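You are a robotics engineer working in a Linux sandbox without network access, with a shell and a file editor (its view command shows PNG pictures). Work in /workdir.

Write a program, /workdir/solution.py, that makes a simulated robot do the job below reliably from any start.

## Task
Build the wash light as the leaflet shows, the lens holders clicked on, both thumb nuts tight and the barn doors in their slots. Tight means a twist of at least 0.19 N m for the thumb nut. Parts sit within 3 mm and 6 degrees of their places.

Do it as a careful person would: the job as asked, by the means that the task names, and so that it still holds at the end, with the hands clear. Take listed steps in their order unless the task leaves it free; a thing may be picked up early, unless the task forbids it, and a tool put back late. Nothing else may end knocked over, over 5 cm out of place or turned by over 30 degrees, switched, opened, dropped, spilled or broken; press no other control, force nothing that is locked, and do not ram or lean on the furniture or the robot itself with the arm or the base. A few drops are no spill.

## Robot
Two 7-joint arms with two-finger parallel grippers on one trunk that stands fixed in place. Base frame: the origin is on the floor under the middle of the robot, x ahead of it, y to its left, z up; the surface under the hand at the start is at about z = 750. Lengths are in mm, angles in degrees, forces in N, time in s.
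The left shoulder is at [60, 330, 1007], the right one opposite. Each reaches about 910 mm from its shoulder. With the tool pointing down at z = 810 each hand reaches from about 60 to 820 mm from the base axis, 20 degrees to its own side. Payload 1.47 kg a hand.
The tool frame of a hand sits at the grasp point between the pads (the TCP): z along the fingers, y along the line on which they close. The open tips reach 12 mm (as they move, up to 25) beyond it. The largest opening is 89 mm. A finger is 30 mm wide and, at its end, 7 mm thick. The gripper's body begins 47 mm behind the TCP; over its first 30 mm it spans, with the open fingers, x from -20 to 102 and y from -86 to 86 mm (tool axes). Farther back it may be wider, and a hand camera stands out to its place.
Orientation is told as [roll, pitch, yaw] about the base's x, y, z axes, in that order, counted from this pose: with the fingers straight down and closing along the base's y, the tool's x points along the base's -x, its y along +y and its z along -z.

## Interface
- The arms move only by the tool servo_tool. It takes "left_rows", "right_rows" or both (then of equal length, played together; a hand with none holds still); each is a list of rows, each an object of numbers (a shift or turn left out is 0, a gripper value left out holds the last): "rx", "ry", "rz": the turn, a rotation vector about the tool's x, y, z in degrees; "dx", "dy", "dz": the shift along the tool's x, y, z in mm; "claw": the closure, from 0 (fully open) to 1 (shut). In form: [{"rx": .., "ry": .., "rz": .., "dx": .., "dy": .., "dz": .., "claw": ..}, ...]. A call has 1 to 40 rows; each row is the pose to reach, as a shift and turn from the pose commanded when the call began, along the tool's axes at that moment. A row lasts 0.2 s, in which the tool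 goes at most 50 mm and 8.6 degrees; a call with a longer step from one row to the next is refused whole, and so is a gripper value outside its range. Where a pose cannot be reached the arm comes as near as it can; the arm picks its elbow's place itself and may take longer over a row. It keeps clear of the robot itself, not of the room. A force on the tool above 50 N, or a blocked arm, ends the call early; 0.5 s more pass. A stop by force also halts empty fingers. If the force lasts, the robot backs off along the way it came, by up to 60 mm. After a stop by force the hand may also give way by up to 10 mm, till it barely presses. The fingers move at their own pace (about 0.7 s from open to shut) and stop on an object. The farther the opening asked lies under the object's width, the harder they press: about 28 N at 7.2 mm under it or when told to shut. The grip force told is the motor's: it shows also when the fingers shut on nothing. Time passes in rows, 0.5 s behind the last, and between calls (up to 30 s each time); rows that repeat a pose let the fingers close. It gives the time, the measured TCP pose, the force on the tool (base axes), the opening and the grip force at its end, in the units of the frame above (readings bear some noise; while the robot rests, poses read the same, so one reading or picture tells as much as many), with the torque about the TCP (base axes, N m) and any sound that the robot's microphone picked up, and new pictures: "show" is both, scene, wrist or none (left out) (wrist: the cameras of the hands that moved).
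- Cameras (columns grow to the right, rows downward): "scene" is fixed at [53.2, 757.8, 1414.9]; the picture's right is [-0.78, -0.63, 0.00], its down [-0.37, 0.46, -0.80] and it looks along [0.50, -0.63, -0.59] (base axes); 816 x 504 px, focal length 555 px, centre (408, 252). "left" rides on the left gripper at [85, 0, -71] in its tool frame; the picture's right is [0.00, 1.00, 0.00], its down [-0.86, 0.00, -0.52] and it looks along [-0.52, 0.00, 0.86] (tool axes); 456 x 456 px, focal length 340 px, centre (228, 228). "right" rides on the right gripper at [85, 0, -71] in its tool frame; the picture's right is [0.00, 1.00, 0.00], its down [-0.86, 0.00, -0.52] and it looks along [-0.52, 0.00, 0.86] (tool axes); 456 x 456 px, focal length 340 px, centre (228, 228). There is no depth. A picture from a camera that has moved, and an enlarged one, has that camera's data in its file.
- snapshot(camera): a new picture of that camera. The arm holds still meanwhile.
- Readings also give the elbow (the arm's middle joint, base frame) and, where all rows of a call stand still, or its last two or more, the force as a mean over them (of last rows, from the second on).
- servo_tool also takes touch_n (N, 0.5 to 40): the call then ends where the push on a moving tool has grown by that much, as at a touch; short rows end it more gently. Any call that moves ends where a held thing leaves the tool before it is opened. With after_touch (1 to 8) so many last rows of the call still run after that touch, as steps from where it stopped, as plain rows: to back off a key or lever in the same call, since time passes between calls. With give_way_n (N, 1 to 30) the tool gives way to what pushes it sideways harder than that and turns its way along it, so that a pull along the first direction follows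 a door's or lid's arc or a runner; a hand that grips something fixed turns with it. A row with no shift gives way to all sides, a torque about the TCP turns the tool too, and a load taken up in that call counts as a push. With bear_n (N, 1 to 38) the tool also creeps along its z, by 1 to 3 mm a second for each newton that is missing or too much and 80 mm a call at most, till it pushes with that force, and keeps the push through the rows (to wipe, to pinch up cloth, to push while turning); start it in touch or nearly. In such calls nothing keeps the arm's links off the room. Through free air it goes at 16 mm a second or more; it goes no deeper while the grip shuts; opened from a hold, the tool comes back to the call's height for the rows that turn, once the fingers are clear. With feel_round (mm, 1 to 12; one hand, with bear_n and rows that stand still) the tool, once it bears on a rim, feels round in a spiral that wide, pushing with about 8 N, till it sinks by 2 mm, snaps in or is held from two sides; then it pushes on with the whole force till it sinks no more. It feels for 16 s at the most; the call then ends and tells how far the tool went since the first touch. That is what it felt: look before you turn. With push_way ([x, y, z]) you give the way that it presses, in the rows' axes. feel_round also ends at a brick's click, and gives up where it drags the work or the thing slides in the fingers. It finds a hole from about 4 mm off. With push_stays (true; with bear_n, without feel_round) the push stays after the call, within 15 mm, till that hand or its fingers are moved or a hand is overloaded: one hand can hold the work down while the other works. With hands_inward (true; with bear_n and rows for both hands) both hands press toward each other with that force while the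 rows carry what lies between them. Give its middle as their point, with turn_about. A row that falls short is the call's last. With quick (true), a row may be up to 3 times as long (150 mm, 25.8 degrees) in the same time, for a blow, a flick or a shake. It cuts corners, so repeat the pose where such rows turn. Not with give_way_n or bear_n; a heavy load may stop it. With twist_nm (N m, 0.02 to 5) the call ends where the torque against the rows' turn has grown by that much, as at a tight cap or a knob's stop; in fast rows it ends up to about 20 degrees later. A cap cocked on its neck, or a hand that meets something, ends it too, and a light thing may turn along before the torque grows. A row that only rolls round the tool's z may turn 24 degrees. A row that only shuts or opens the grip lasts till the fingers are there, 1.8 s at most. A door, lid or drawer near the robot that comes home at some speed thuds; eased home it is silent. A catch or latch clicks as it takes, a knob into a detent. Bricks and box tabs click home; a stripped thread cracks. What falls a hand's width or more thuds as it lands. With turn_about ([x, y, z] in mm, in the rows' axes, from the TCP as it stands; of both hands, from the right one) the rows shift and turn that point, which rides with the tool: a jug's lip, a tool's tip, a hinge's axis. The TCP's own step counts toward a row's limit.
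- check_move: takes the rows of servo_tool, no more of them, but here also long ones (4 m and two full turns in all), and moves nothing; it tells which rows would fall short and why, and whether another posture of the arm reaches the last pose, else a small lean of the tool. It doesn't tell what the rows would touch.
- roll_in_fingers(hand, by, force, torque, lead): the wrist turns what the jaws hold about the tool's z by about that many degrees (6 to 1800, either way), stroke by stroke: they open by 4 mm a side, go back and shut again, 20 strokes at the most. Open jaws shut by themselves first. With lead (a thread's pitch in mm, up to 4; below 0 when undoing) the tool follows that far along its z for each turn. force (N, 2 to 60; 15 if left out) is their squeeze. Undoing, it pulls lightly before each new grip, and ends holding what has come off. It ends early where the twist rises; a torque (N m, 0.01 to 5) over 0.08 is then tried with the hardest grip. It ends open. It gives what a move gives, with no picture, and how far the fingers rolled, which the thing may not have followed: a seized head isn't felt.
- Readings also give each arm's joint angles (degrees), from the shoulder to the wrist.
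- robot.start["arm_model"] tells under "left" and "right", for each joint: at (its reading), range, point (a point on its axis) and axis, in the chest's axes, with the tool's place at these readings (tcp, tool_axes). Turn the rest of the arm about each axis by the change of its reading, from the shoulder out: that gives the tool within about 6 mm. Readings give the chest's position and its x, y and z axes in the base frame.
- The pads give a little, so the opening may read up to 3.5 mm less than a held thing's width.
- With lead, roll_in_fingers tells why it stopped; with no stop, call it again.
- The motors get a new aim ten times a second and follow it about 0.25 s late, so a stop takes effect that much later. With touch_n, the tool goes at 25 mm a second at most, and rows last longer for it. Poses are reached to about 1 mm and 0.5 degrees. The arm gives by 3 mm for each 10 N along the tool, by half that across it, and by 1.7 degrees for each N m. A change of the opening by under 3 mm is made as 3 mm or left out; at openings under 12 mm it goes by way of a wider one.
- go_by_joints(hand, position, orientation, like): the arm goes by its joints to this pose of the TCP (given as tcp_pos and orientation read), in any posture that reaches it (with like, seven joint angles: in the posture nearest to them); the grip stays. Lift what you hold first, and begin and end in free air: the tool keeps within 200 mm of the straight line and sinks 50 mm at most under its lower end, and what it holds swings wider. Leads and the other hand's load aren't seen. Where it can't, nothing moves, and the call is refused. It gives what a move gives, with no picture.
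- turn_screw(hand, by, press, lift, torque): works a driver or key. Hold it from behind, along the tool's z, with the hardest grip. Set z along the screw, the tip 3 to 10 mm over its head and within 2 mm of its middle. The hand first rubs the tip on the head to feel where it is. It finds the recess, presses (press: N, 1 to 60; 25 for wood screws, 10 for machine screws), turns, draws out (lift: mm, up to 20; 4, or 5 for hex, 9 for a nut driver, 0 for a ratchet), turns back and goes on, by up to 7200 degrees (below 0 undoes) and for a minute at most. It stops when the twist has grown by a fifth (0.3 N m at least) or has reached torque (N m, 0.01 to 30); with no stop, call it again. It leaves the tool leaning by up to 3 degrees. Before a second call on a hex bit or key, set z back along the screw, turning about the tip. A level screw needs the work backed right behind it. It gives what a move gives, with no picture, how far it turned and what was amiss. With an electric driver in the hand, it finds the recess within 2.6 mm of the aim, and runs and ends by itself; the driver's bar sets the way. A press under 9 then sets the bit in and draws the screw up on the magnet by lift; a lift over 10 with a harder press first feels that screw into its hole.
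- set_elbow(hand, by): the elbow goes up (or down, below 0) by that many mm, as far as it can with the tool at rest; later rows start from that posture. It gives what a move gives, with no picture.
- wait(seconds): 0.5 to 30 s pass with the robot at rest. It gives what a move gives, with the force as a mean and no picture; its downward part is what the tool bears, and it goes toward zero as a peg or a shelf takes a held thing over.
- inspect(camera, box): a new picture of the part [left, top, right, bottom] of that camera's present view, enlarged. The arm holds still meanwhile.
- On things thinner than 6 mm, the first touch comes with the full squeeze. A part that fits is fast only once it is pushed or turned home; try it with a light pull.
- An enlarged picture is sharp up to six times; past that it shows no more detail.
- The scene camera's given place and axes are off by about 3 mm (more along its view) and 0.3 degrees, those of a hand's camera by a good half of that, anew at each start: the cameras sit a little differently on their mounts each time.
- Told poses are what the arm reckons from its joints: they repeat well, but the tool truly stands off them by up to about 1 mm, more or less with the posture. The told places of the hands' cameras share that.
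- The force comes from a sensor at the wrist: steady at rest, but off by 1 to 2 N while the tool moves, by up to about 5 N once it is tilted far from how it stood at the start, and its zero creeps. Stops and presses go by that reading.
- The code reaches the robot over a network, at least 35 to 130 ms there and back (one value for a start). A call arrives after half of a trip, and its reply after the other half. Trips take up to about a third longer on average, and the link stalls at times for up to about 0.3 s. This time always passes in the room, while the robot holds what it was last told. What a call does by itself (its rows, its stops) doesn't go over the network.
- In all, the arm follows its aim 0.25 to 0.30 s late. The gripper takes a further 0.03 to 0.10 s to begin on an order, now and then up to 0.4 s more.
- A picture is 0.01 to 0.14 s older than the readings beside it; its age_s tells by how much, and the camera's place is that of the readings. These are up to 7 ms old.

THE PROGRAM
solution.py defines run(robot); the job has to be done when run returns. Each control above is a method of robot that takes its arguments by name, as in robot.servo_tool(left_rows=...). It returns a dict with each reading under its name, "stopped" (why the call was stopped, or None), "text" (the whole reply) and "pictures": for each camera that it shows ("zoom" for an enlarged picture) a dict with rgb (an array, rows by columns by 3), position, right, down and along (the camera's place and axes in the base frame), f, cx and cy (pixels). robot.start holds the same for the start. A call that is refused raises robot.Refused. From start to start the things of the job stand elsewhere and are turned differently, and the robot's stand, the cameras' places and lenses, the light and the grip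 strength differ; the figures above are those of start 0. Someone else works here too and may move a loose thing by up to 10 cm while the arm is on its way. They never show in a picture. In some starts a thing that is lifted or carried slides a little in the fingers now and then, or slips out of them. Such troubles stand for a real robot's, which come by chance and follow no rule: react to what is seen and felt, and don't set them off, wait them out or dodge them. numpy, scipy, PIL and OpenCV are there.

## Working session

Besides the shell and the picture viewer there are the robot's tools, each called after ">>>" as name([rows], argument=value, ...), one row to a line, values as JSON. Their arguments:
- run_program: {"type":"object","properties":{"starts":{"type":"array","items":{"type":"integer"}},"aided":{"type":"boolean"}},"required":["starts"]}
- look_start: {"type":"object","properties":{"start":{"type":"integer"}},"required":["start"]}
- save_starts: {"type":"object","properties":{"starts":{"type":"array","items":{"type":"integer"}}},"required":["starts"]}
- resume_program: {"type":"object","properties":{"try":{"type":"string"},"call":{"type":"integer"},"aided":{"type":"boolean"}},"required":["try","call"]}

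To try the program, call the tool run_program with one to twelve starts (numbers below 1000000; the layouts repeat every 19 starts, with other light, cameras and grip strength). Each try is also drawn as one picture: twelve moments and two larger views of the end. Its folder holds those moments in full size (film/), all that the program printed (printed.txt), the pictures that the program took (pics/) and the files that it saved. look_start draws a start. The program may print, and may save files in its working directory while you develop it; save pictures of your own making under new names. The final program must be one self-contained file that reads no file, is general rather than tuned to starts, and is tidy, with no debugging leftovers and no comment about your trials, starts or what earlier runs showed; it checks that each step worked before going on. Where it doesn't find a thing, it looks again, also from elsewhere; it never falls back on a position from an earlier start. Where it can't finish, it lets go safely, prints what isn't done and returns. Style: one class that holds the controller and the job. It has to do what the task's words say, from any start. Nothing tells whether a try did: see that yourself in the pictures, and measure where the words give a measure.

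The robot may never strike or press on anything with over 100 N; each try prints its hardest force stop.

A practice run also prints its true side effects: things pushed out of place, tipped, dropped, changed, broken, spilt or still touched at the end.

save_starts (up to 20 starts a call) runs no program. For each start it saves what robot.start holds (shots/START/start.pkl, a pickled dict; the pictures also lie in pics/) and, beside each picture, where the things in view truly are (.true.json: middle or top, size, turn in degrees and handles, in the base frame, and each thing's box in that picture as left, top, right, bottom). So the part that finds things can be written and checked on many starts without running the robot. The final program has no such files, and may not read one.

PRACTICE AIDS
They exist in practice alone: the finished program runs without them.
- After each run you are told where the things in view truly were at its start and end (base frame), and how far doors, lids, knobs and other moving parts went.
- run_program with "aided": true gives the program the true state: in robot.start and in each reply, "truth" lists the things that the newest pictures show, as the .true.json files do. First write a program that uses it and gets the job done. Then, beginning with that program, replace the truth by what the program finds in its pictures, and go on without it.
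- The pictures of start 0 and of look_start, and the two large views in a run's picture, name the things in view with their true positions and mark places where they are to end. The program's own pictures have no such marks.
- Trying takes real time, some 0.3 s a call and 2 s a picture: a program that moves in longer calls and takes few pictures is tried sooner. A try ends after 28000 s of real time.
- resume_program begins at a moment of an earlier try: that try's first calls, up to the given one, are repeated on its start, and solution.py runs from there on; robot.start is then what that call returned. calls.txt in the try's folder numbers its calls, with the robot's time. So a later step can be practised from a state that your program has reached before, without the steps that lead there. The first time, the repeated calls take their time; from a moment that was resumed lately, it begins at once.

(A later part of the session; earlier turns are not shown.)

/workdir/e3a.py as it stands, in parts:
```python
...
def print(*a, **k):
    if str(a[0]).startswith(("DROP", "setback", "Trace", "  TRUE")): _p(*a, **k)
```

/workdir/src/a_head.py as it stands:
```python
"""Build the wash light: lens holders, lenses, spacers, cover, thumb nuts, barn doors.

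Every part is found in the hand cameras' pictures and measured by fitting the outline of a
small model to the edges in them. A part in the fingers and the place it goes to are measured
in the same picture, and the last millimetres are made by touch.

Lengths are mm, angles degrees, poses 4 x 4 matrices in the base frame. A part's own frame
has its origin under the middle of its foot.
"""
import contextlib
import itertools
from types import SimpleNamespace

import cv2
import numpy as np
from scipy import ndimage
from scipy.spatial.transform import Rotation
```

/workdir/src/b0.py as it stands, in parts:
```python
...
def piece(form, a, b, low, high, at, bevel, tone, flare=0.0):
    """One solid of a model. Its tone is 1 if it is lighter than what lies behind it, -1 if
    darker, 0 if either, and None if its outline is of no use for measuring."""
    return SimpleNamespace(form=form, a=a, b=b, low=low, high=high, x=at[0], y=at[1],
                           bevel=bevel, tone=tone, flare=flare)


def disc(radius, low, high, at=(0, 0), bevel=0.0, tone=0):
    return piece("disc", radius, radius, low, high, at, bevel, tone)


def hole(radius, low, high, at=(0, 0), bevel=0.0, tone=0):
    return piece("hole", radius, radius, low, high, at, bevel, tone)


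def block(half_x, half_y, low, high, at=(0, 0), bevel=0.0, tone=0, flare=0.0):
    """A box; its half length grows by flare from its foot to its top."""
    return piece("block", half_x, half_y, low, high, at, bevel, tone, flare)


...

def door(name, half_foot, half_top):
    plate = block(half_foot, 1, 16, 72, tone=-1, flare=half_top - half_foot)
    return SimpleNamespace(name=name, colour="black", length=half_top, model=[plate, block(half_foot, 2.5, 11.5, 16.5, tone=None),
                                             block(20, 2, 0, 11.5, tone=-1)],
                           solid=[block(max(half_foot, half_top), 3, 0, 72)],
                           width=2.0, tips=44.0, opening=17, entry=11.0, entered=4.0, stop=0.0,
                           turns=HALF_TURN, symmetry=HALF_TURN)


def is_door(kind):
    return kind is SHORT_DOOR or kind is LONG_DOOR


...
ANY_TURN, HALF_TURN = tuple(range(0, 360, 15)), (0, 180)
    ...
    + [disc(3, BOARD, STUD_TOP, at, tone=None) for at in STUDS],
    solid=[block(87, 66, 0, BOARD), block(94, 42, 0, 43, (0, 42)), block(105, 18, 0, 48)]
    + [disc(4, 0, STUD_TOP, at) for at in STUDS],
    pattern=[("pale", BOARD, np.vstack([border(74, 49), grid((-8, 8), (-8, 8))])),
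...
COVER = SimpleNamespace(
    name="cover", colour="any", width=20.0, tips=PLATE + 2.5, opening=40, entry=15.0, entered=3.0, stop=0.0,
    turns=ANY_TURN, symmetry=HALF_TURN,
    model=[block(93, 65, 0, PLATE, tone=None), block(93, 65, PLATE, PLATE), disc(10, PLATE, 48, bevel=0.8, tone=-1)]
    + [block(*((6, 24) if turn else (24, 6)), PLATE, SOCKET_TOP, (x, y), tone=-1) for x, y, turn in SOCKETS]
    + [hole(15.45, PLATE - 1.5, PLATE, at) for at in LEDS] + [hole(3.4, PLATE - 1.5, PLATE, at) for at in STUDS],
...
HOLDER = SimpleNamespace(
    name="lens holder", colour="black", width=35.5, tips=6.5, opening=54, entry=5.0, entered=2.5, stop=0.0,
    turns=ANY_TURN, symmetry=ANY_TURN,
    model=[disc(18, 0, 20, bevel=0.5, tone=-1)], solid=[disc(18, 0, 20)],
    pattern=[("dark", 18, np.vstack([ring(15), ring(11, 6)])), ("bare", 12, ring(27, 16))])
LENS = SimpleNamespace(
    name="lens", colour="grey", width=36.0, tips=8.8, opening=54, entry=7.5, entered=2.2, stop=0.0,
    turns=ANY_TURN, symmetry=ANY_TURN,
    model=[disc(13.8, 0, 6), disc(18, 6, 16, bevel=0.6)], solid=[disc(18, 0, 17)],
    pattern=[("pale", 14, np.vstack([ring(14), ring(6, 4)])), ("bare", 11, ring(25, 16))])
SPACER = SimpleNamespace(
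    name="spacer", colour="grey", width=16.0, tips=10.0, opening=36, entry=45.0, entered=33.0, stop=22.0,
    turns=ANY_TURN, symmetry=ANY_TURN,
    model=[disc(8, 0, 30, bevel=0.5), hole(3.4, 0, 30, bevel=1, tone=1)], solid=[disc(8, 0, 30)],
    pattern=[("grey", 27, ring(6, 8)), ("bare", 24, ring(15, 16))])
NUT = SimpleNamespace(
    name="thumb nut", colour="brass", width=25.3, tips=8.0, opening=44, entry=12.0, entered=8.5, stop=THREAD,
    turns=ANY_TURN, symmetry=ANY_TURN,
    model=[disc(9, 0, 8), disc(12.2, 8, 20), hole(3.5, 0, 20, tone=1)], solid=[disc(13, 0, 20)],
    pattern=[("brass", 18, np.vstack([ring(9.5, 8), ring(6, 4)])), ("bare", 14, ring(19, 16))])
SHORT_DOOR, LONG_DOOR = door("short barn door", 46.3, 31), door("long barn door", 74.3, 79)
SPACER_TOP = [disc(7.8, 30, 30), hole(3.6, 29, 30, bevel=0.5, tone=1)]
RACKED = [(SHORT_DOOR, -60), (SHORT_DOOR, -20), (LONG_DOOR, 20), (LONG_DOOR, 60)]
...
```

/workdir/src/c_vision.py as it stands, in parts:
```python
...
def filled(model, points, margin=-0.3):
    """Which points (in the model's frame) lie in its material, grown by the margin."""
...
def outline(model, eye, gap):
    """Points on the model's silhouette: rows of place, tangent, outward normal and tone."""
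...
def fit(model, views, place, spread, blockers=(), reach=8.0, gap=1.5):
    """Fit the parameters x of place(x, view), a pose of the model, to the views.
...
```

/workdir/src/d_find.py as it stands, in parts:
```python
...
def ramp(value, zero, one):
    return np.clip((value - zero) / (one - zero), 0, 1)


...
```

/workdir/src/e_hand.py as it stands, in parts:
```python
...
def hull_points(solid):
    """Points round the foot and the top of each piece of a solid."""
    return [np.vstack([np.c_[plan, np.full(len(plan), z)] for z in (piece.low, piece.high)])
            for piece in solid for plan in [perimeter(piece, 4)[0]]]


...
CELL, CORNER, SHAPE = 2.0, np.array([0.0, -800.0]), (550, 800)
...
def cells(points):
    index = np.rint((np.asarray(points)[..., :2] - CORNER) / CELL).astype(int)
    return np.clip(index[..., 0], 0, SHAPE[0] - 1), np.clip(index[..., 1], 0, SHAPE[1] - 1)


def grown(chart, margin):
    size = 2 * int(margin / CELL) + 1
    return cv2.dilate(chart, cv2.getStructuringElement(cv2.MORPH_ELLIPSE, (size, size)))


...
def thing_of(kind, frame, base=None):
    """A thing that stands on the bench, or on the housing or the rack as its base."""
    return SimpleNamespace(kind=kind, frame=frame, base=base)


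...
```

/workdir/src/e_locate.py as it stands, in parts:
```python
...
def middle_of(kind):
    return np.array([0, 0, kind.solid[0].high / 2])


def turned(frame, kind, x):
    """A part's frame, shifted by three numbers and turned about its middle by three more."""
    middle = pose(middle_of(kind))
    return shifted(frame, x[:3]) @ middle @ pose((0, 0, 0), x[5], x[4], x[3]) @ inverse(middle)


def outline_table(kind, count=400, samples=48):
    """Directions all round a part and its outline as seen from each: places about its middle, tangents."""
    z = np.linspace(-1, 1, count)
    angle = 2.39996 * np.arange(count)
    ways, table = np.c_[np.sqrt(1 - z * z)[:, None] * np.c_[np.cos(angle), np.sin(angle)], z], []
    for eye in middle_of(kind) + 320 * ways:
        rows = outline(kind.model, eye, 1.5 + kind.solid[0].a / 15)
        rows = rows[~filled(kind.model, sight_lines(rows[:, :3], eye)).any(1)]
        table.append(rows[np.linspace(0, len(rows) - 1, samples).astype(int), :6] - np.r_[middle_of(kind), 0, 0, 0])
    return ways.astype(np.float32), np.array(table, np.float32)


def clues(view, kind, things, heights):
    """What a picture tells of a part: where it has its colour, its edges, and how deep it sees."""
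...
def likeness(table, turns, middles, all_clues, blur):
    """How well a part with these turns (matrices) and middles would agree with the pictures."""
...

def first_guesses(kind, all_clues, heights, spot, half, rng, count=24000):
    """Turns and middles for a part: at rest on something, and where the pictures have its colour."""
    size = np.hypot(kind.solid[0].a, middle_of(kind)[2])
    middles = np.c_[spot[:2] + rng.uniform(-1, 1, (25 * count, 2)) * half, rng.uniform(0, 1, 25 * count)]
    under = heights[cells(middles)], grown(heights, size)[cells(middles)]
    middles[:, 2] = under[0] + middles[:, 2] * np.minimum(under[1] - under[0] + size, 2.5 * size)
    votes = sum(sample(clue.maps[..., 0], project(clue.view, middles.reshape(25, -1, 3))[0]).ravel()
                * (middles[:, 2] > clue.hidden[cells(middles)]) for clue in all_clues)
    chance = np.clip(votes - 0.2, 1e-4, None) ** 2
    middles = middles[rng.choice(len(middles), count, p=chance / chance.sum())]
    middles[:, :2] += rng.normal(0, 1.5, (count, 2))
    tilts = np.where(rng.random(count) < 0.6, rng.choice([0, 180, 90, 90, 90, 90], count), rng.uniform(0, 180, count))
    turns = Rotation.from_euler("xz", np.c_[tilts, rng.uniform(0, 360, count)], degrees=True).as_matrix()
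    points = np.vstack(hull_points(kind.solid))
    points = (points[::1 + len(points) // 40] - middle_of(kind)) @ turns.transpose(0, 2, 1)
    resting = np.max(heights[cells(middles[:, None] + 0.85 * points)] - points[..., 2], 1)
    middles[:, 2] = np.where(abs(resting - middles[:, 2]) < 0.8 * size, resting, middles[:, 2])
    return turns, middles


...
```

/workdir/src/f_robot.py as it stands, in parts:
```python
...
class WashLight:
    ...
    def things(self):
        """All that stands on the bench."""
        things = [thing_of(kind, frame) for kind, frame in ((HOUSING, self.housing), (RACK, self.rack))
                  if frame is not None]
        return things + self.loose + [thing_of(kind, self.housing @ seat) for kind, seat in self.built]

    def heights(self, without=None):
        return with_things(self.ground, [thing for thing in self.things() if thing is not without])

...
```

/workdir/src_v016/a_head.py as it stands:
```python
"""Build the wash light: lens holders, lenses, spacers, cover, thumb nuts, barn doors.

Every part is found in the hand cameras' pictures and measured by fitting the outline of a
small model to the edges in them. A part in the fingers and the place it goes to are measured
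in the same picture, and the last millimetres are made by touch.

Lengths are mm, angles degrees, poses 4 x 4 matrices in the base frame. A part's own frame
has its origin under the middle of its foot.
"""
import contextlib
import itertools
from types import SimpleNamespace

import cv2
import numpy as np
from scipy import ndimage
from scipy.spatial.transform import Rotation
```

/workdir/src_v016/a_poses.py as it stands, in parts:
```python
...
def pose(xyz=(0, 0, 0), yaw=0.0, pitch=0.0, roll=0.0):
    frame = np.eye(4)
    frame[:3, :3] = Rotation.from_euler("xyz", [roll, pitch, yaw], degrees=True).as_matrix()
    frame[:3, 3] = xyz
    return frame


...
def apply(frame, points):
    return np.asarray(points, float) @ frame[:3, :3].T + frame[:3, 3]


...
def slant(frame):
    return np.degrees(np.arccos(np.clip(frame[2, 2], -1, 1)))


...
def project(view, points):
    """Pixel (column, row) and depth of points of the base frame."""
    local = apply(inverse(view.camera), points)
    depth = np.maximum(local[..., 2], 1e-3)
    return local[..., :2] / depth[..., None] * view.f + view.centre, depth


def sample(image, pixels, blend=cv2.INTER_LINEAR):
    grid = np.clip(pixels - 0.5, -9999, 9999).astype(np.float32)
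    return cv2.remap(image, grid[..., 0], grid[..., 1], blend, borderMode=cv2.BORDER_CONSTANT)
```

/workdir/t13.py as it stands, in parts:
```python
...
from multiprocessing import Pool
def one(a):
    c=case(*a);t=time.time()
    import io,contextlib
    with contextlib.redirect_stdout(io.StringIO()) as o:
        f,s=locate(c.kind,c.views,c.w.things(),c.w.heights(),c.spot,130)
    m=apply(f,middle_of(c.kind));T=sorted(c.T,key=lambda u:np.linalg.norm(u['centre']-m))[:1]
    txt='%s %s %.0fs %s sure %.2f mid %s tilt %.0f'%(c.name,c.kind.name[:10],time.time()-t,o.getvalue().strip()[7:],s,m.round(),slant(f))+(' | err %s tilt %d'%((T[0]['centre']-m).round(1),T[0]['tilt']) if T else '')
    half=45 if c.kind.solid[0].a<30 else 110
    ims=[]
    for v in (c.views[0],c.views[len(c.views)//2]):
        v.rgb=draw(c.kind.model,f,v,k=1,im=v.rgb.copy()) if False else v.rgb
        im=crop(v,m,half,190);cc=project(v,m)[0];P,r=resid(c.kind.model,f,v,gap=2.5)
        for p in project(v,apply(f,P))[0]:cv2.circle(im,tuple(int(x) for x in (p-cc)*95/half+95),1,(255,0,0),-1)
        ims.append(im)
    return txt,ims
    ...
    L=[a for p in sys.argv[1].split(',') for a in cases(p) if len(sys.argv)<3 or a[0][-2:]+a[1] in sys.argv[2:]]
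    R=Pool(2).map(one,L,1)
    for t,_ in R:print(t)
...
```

```bash
cd /workdir && python3 - <<'E'
def sub(f,a,b):
    s=open(f).read(); assert s.count(a)==1,(f,a,s.count(a)); open(f,'w').write(s.replace(a,b))
s=open('src/b0.py').read()
a=s.index('def door(');b=s.index('def is_door(')
s=s[:a]+'''def door(name, half_foot, half_top):
    model = [block(half_foot, 1, 17.5, 71.6, tone=-1, flare=half_top - half_foot),
             block(half_foot, 2.5, 13.3, 18.5, bevel=1, tone=-1), block(20, 2, 0, 15, tone=-1)]
    return SimpleNamespace(name=name, colour="black", length=half_top, model=model,
                           solid=[block(max(half_foot, half_top), 3, 0, 72)],
                           width=2.0, tips=44.0, opening=17, foot=12.0, foot_width=40.0,
                           entry=11.0, entered=4.0, stop=0.0, turns=HALF_TURN, symmetry=HALF_TURN)


'''+s[b:]
open('src/b0.py','w').write(s)
sub('src/b0.py','46.3, 31), door("long barn door", 74.3, 79)','45.6, 30), door("long barn door", 73.9, 79.3)')
sub('src/b0.py','[disc(13.8, 0, 6), disc(18, 6, 16, bevel=0.6)], solid=[disc(18, 0, 17)]','[disc(13.8, 0, 8, bevel=0.8), disc(18, 7, 16, bevel=0.4)], solid=[disc(18, 0, 16)]')
sub('src/b0.py','block(94, 42, 0, 43, (0, 42)), block(105, 18, 0, 48)]\n    +','block(105, 18, 0, 48), block(94, 3, 0, 43, (0, 82))]\n    + [block(3, 42, 0, 43, (x, 42)) for x in (-91, 91)] +')
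sub('src/b0.py','SPACER_TOP = [','HOLDER_INSIDE = [hole(14.6, 3, 20, bevel=0.8), hole(9, 0, 2, tone=-1)]\nSPACER_TOP = [')
sub('src/a_head.py','import contextlib','import collections\nimport contextlib')
s=open('src/e_locate.py').read()
s=s.replace('''def turned(''','''def size_of(kind):
    return np.hypot(kind.solid[0].a, middle_of(kind)[2])


def whole_model(kind):
    return kind.model + HOLDER_INSIDE * (kind is HOLDER)


def turned(''')
s=s.replace('''    for eye in middle_of(kind) + 320 * ways:
        rows = outline(kind.model, eye, 1.5 + kind.solid[0].a / 15)
        rows = rows[~filled(kind.model, sight''','''    for eye in middle_of(kind) + 320 * ways:
        rows = outline(kind.model, eye, 1.5 + size_of(kind) / 15)
        rows = rows[~filled(kind.model, sight''')
a=s.index('def first_guesses(')
s=s[:a]+'''def resting_levels(kind, turns, middles, heights):
    """How high the middle of a part with these turns lies when it rests on the heights."""
    points = np.vstack(hull_points([piece for piece in kind.model if piece.form != "hole"]))
    points = (points[::1 + len(points) // 60] - middle_of(kind)) @ turns.transpose(0, 2, 1)
    return np.max(heights[cells(middles[:, None] + 0.85 * points)] - points[..., 2], 1)


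def first_guesses(kind, all_clues, heights, region, rng, count=24000):
    """Turns and middles for a part: at rest on something, and where the pictures have its colour."""
    size, places = size_of(kind), np.argwhere(region)
    plan = CORNER + CELL * places[rng.integers(len(places), size=30 * count)]
    low, high = heights[cells(plan)], grown(heights, size)[cells(plan)]
    middles = np.c_[plan, low + rng.random(len(plan)) * np.minimum(high - low + size, 2.5 * size)]
    votes = sum(sample(clue.maps[..., 0], project(clue.view, middles.reshape(30, -1, 3))[0]).ravel()
                * (middles[:, 2] > clue.hidden[cells(middles)]) for clue in all_clues)
    chance = np.clip(votes - 0.2, 1e-4, 2) ** 1.5
    middles = middles[rng.choice(len(middles), count, p=chance / chance.sum())] + rng.normal(0, 1.5, (count, 3))
    tilts = np.where(rng.random(count) < 0.6, rng.choice([0, 180, 90, 90, 90, 90], count), rng.uniform(0, 180, count))
    if kind is COVER:
        tilts = abs(rng.normal(0, 15, count))
    angles = np.c_[rng.uniform(0, 360, count) * (not is_door(kind)), tilts, rng.uniform(0, 360, count)]
    turns = Rotation.from_euler("zxz", angles, degrees=True).as_matrix()
    resting = resting_levels(kind, turns, middles, heights)
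    middles[:, 2] = np.where(abs(resting - middles[:, 2]) < 0.8 * size, resting, middles[:, 2])
    return turns, middles


def best_and_varied(scores, turns, middles, size, count, alike):
    """The indices of so many of the best guesses, with no more than so many that are alike."""
    sorts = np.rint(np.c_[middles[:, :2] / size, 0.8 * turns[:, :, 2]])
    taken, chosen = collections.Counter(), []
    for index in np.argsort(-scores):
        taken[sorts[index].tobytes()] += 1
        chosen += [index] * (taken[sorts[index].tobytes()] <= alike)
        if len(chosen) == count:
            break
    return chosen


def locate(kind, views, things, heights, region):
    """The frame of a part that is not one of these things and lies somewhere in a region, or None."""
    rng, table, size = np.random.default_rng(0), outline_table(kind), size_of(kind)
    all_clues = [clues(view, kind, things, heights) for view in views]
    known = [apply(thing.frame, middle_of(kind)) for thing in things if thing.kind is kind]

    def rated(turns, middles, step):
        fresh = np.all([np.linalg.norm(middles - place, axis=1) > 10 for place in known], 0)
        return likeness(table, turns, middles, all_clues, 0.7 + step * (0.8 + size / 20)) * fresh

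    turns, middles = first_guesses(kind, all_clues, heights, region, rng)
    scores = rated(turns, middles, 1)
    for count, alike, step in ((400, 6, 1), (250, 4, 0.8), (150, 3, 0.6), (100, 2, 0.5), (60, 2, 0.35),
                               (40, 1, 0.25), (25, 1, 0.15), (16, 1, 0.1)):
        best = best_and_varied(scores, turns, middles, size, count, alike)
        shape = len(best), 5000 // len(best)
        changes = rng.normal(0, step, (*shape, 6)) * np.linspace(0, 1, shape[1])[:, None]
        swings = Rotation.from_rotvec(0.4 * changes[..., 3:].reshape(-1, 3)).as_matrix().reshape(*shape, 3, 3)
        turns, middles = turns[best, None] @ swings, middles[best, None] + (3 + size / 8) * changes[..., :3]
        scores = rated(turns.reshape(-1, 3, 3), middles.reshape(-1, 3), step).reshape(shape)
        best = np.arange(len(best)), scores.argmax(1)
        turns, middles, scores = turns[best], middles[best], scores[best]
    blockers, core, found = [(thing.kind.solid[:1], thing.frame) for thing in things], -grown(-heights, 6), []
    for index in best_and_varied(scores, turns, middles, size, 8, 1):
        frame = pose(middles[index])
        frame[:3, :3] = turns[index]
        frame = frame @ pose(-middle_of(kind))
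        for start in [frame] + [turned(frame, kind, (0, 0, 0, 180, 0, 0))] * (kind is HOLDER):
            fitted = fit(whole_model(kind), views, lambda x, _: turned(start, kind, x), (1.2, 1.2, 1.2, 3, 3, 3),
                         blockers, reach=5.0, gap=1.5 + size / 50)
            middle = apply(fitted.frame, middle_of(kind))
            sunk = resting_levels(kind, fitted.frame[None, :3, :3], middle[None], core)[0] - middle[2]
            merit = fitted.support + 0.15 * min(scores[index], 1.2) - 0.04 * np.clip(sunk - 1.5, 0, 4)
            found.append((merit * ramp(fitted.count, 30, 90), fitted.frame, (round(scores[index], 2), round(fitted.support, 2), round(sunk), round(slant(fitted.frame)))))
    found.sort(key=lambda option: -option[0])  #DEV
    print("  locate", [(round(float(f[0]), 2), *map(float, f[2])) for f in found[:3]])  #DEV
    merit, frame, _ = max(found, key=lambda option: option[0])
    return frame if merit > 0.1 else None
'''
open('src/e_locate.py','w').write(s)
s=open('t13.py').read()
s=s.replace("f,s=locate(c.kind,c.views,c.w.things(),c.w.heights(),c.spot,130)","""reg=c.w.top&(np.hypot(*(np.indices(SHAPE)*CELL+(CORNER-c.spot[:2])[:,None,None]))<150)
        extra=[thing_of(KK[n],f) for m,(n,f) in FOUND.items() if m[:2]==c.name[:2] and m<c.name];c.w.loose+=extra
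        f=locate(c.kind,c.views,c.w.things(),c.w.heights(),reg);s=0;FOUND[c.name]=(c.kind.name,f)""").replace("sure %.2f","%d").replace("def one(a):","""KK={k.name:k for k in(COVER,HOLDER,LENS,SPACER,NUT,SHORT_DOOR,LONG_DOOR)};FOUND={}
def many(L):return [one(a) for a in L]
def one(a):""").replace("R=Pool(2).map(one,L,1)","R=sum(Pool(2).map(many,[list(g) for _,g in itertools.groupby(L,lambda a:a[0])],1),[])")
open('t13.py','w').write(s)
E
OMP_NUM_THREADS=1 OPENBLAS_NUM_THREADS=1 python3 t13.py 019,018
```

```text
21d0 lens 3s [(0.85, 1.88, 0.67, 0.0, 179.0), (0.82, 1.87, 0.64, 1.0, 173.0), (0.78, 1.86, 0.62, 2.0, 169.0)] 0 mid [493.  23. 759.] tilt 179 | err [ 1.5  0.5 -0.7] tilt 180
21d1 spacer 3s [(0.94, 1.14, 0.76, 0.0, 179.0), (0.92, 1.13, 0.75, 0.0, 1.0), (0.29, 0.54, 0.41, 17.0, 59.0)] 0 mid [633.  88. 841.] tilt 179 | err [-1.   0.9  0.3] tilt 0
21d2 lens holde 4s [(0.83, 0.88, 0.7, 0.0, 0.0), (0.82, 0.87, 0.69, 0.0, 0.0), (0.79, 0.87, 0.66, 0.0, 1.0)] 0 mid [597.  -5. 816.] tilt 0 | err [-0.1  0.1  0.4] tilt 0
21d3 spacer 3s [(1.11, 1.26, 0.93, -3.0, 143.0), (0.35, 0.61, 0.5, 10.0, 91.0), (0.26, 0.65, 0.41, 11.0, 78.0)] 0 mid [692.  28. 801.] tilt 143 | err [-0.2  0.4 -0.3] tilt 36
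21d4 lens 3s [(1.02, 2.14, 0.84, 0.0, 1.0), (1.01, 2.14, 0.83, 0.0, 1.0), (0.79, 1.87, 0.61, -8.0, 180.0)] 0 mid [469.  66. 759.] tilt 1 | err [ 0.1  0.8 -0.6] tilt 0
25d0 lens 3s [(1.11, 1.11, 0.94, 0.0, 97.0), (0.53, 0.74, 0.42, 0.0, 84.0), (0.5, 0.66, 0.4, -5.0, 149.0)] 0 mid [ 605. -125.  769.] tilt 97 | err [-0.2 -0.5 -0.6] tilt 96
25d1 spacer 3s [(1.18, 1.91, 1.0, -1.0, 180.0), (1.18, 1.91, 1.0, -1.0, 180.0), (1.18, 1.91, 1.0, -1.0, 180.0)] 0 mid [672. 218. 766.] tilt 180 | err [-0.5 -0.3 -0.7] tilt 0
25d2 lens holde 4s [(1.07, 1.87, 0.89, 0.0, 0.0), (1.07, 1.88, 0.89, 0.0, 0.0), (1.07, 1.87, 0.89, 0.0, 0.0)] 0 mid [567. 147. 760.] tilt 0 | err [-0.8 -0.3 -0.2] tilt 0
25d3 spacer 3s [(1.16, 1.87, 0.98, -1.0, 180.0), (1.16, 1.87, 0.98, -1.0, 180.0), (1.15, 1.87, 0.97, -1.0, 0.0)] 0 mid [708. 164. 766.] tilt 180 | err [-0.6 -0.5 -0.6] tilt 0
25d4 lens 3s [(1.08, 1.17, 0.91, -1.0, 0.0), (1.08, 1.17, 0.9, -1.0, 1.0), (1.08, 1.16, 0.9, -1.0, 1.0)] 0 mid [611.  71. 815.] tilt 0 | err [-0.8 -0.3 -0.7] tilt 0
28d0 lens 3s [(0.98, 1.05, 0.82, 0.0, 25.0), (0.95, 0.93, 0.81, 0.0, 26.0), (0.67, 0.8, 0.55, -3.0, 151.0)] 0 mid [467. -46. 819.] tilt 25 | err [-0.1 -0.5  0.1] tilt 27
28d1 spacer 3s [(1.14, 1.57, 0.96, 0.0, 0.0), (1.14, 1.6, 0.96, 0.0, 180.0), (1.14, 1.43, 0.96, 0.0, 0.0)] 0 mid [449. 124. 765.] tilt 0 | err [ 0.6  0.2 -0.1] tilt 0
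28d2 lens holde 4s [(1.05, 1.89, 0.87, 1.0, 0.0), (1.05, 1.9, 0.87, 1.0, 0.0), (1.04, 1.89, 0.86, 1.0, 0.0)] 0 mid [518. 177. 759.] tilt 0 | err [ 0.5 -0.1  0.6] tilt 0
28d3 spacer 3s [(1.1, 1.76, 0.92, 0.0, 180.0), (1.1, 1.52, 0.92, 0.0, 0.0), (1.09, 1.74, 0.91, 0.0, 0.0)] 0 mid [ 444. -107.  765.] tilt 180 | err [0.2 0.3 0.3] tilt 0
28d4 lens 3s [(0.91, 1.71, 0.73, 0.0, 178.0), (0.91, 1.73, 0.73, 0.0, 178.0), (0.74, 1.59, 0.72, 10.0, 15.0)] 0 mid [393. -65. 758.] tilt 178 | err [-0.3 -0.6 -0.3] tilt 180
31d1 spacer 3s [(1.08, 0.99, 0.94, 0.0, 90.0), (1.08, 1.0, 0.93, 0.0, 90.0), (0.31, 1.03, 0.31, 6.0, 90.0)] 0 mid [473. 108. 758.] tilt 90 | err [-0.  -0.9 -0.2] tilt 90
31d2 lens holde 4s [(1.11, 1.91, 0.93, 0.0, 0.0), (1.11, 1.9, 0.93, 0.0, 0.0), (0.84, 1.9, 0.66, 0.0, 179.0)] 0 mid [441. 191. 760.] tilt 0 | err [-0.   0.3  0.4] tilt 0
31d3 spacer 3s [(0.96, 0.83, 0.84, 0.0, 90.0), (0.96, 0.84, 0.83, 0.0, 90.0), (0.94, 0.85, 0.81, 0.0, 90.0)] 0 mid [561. -15. 814.] tilt 90 | err [-0.1 -0.6  0.1] tilt 90
31d4 lens 3s [(1.04, 1.44, 0.86, 0.0, 90.0), (0.69, 1.7, 0.64, 5.0, 34.0), (0.57, 1.09, 0.41, -6.0, 84.0)] 0 mid [ 573. -112.  768.] tilt 90 | err [-0.7  1.1  0.2] tilt 90
20d0 thumb nut 3s [(0.77, 0.88, 0.8, 6.0, 14.0), (0.74, 0.79, 0.75, 5.0, 6.0), (0.47, 0.56, 0.43, 3.0, 80.0)] 0 mid [356.  20. 844.] tilt 14 | err [ 181.7 -141.3  -84.3] tilt 0
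20d1 thumb nut 4s [(0.87, 1.3, 0.69, 0.0, 69.0), (0.67, 1.14, 0.49, 1.0, 159.0), (0.62, 1.1, 0.5, 3.0, 55.0)] 0 mid [396. -85. 762.] tilt 69
20d2 long barn  4s [(0.64, 1.14, 0.57, 4.0, 25.0), (0.43, 0.86, 0.3, 1.0, 156.0), (0.38, 0.42, 0.31, -12.0, 138.0)] 0 mid [ 530. -191.  801.] tilt 25 | err [ 0.1 -0.8  1. ] tilt 25
20d3 short barn 4s [(0.98, 1.38, 0.8, 2.0, 73.0), (0.93, 0.93, 0.79, 2.0, 74.0), (0.79, 0.93, 0.7, 3.0, 69.0)] 0 mid [ 336. -126.  761.] tilt 73 | err [-1.1 -0.6  1.2] tilt 74
20d4 long barn  4s [(0.83, 1.36, 0.65, 0.0, 107.0), (0.47, 1.09, 0.46, 7.0, 71.0), (0.45, 0.75, 0.33, -1.0, 7.0)] 0 mid [ 613. -237.  761.] tilt 107 | err [-1.5 -1.4  0.3] tilt 106
20d5 short barn 4s [(1.04, 1.25, 0.86, 0.0, 92.0), (1.04, 1.24, 0.86, 0.0, 92.0), (0.6, 1.33, 0.42, -4.0, 30.0)] 0 mid [595. -20. 752.] tilt 92 | err [-0.8 -1.9  0.1] tilt 92
23d0 thumb nut 3s [(1.09, 1.71, 0.91, 0.0, 180.0), (0.84, 1.7, 0.82, 8.0, 3.0), (0.83, 1.72, 0.81, 8.0, 4.0)] 0 mid [361.  33. 760.] tilt 180
23d1 thumb nut 4s [(1.08, 1.49, 0.9, 0.0, 1.0), (0.7, 1.14, 0.53, -6.0, 174.0), (0.69, 1.13, 0.53, -6.0, 177.0)] 0 mid [600. 118. 760.] tilt 1
23d2 short barn 4s [(1.01, 1.53, 0.83, 0.0, 92.0), (0.39, 0.95, 0.41, 7.0, 62.0), (0.39, 0.78, 0.32, 3.0, 88.0)] 0 mid [595.  -5. 752.] tilt 92 | err [ 0.4 -1.8 -0.5] tilt 92
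23d3 long barn  5s [(0.9, 1.34, 0.81, 4.0, 89.0), (0.83, 0.95, 0.72, 2.0, 87.0), (0.64, 0.77, 0.69, 8.0, 94.0)] 0 mid [582.  31. 753.] tilt 89 | err [-0.5 -0.  -0.1] tilt 88
23d4 short barn 4s [(0.63, 0.7, 0.58, 3.0, 92.0), (0.34, 0.57, 0.25, -36.0, 16.0), (0.28, 0.4, 0.38, 8.0, 84.0)] 0 mid [583. -25. 756.] tilt 92 | err [-1.3 -0.7  0.5] tilt 92
23d5 long barn  4s [(0.69, 0.95, 0.55, 0.0, 146.0), (0.44, 0.79, 0.32, -1.0, 161.0), (0.42, 0.66, 0.32, -25.0, 31.0)] 0 mid [484. 261. 803.] tilt 146 | err [0.2 0.5 0.8] tilt 146
26d0 thumb nut 4s [(1.05, 1.08, 0.88, 0.0, 1.0), (1.04, 1.12, 0.88, 0.0, 1.0), (0.59, 0.64, 0.49, -4.0, 166.0)] 0 mid [614. 156. 816.] tilt 1
26d1 thumb nut 4s [(1.02, 1.41, 0.84, 1.0, 179.0), (0.68, 1.38, 0.66, 8.0, 9.0), (0.68, 1.38, 0.66, 8.0, 6.0)] 0 mid [451. 138. 760.] tilt 179
26d2 long barn  5s [(1.0, 1.44, 0.82, 0.0, 92.0), (0.58, 1.14, 0.57, 6.0, 65.0), (0.54, 0.9, 0.44, 2.0, 87.0)] 0 mid [567.  39. 752.] tilt 92 | err [-0.5 -0.9 -0.2] tilt 92
26d3 long barn  5s [(0.97, 1.43, 0.79, 0.0, 92.0), (0.97, 1.42, 0.79, 0.0, 92.0), (0.58, 1.01, 0.45, 2.0, 88.0)] 0 mid [701.   2. 752.] tilt 92 | err [-0.3 -0.2  0.1] tilt 92
26d4 short barn 4s [(1.01, 1.57, 0.83, 0.0, 92.0), (0.35, 0.8, 0.23, 1.0, 88.0), (0.35, 0.77, 0.31, 3.0, 97.0)] 0 mid [544. -42. 753.] tilt 92 | err [-0.1 -0.5 -0.6] tilt 92
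26d5 short barn 4s [(0.85, 0.81, 0.73, 0.0, 91.0), (0.73, 0.38, 0.84, 7.0, 92.0), (0.45, 0.3, 0.56, 10.0, 81.0)] 0 mid [ 614. -129.  777.] tilt 91 | err [ 0.  -0.2 -0.2] tilt 90
29d0 thumb nut 3s [(0.73, 0.76, 0.78, 6.0, 67.0), (0.41, 0.41, 0.51, 8.0, 139.0), (0.38, 0.43, 0.48, 10.0, 20.0)] 0 mid [456. -26. 845.] tilt 67
29d1 thumb nut 4s [(0.78, 0.8, 0.82, 6.0, 1.0), (0.77, 0.8, 0.81, 6.0, 2.0), (0.37, 0.53, 0.41, 4.0, 170.0)] 0 mid [409. -74. 843.] tilt 1
29d2 long barn  5s [(0.85, 1.31, 0.67, 1.0, 105.0), (0.53, 1.15, 0.35, 2.0, 118.0), (0.49, 0.9, 0.35, -2.0, 72.0)] 0 mid [599. -56. 759.] tilt 105 | err [ 0.1 -0.2  0.9] tilt 104
29d3 long barn  5s [(0.79, 1.45, 0.61, 0.0, 0.0), (0.5, 0.83, 0.4, 2.0, 1.0), (0.46, 0.96, 0.32, -10.0, 178.0)] 0 mid [ 674. -199.  786.] tilt 0 | err [-0.5 -0.3 -0.5] tilt 0
29d4 short barn 4s [(0.65, 0.84, 0.66, 5.0, 84.0), (0.62, 0.61, 0.66, 5.0, 84.0), (0.34, 0.29, 0.3, -2.0, 78.0)] 0 mid [463.  80. 849.] tilt 84 | err [-0.1 -0.3  0.3] tilt 83
29d5 short barn 4s [(0.91, 1.42, 0.75, 2.0, 67.0), (0.6, 1.11, 0.59, 9.0, 79.0), (0.37, 0.91, 0.39, 45.0, 155.0)] 0 mid [ 508. -220.  764.] tilt 67 | err [0.2 0.1 0.9] tilt 67
```

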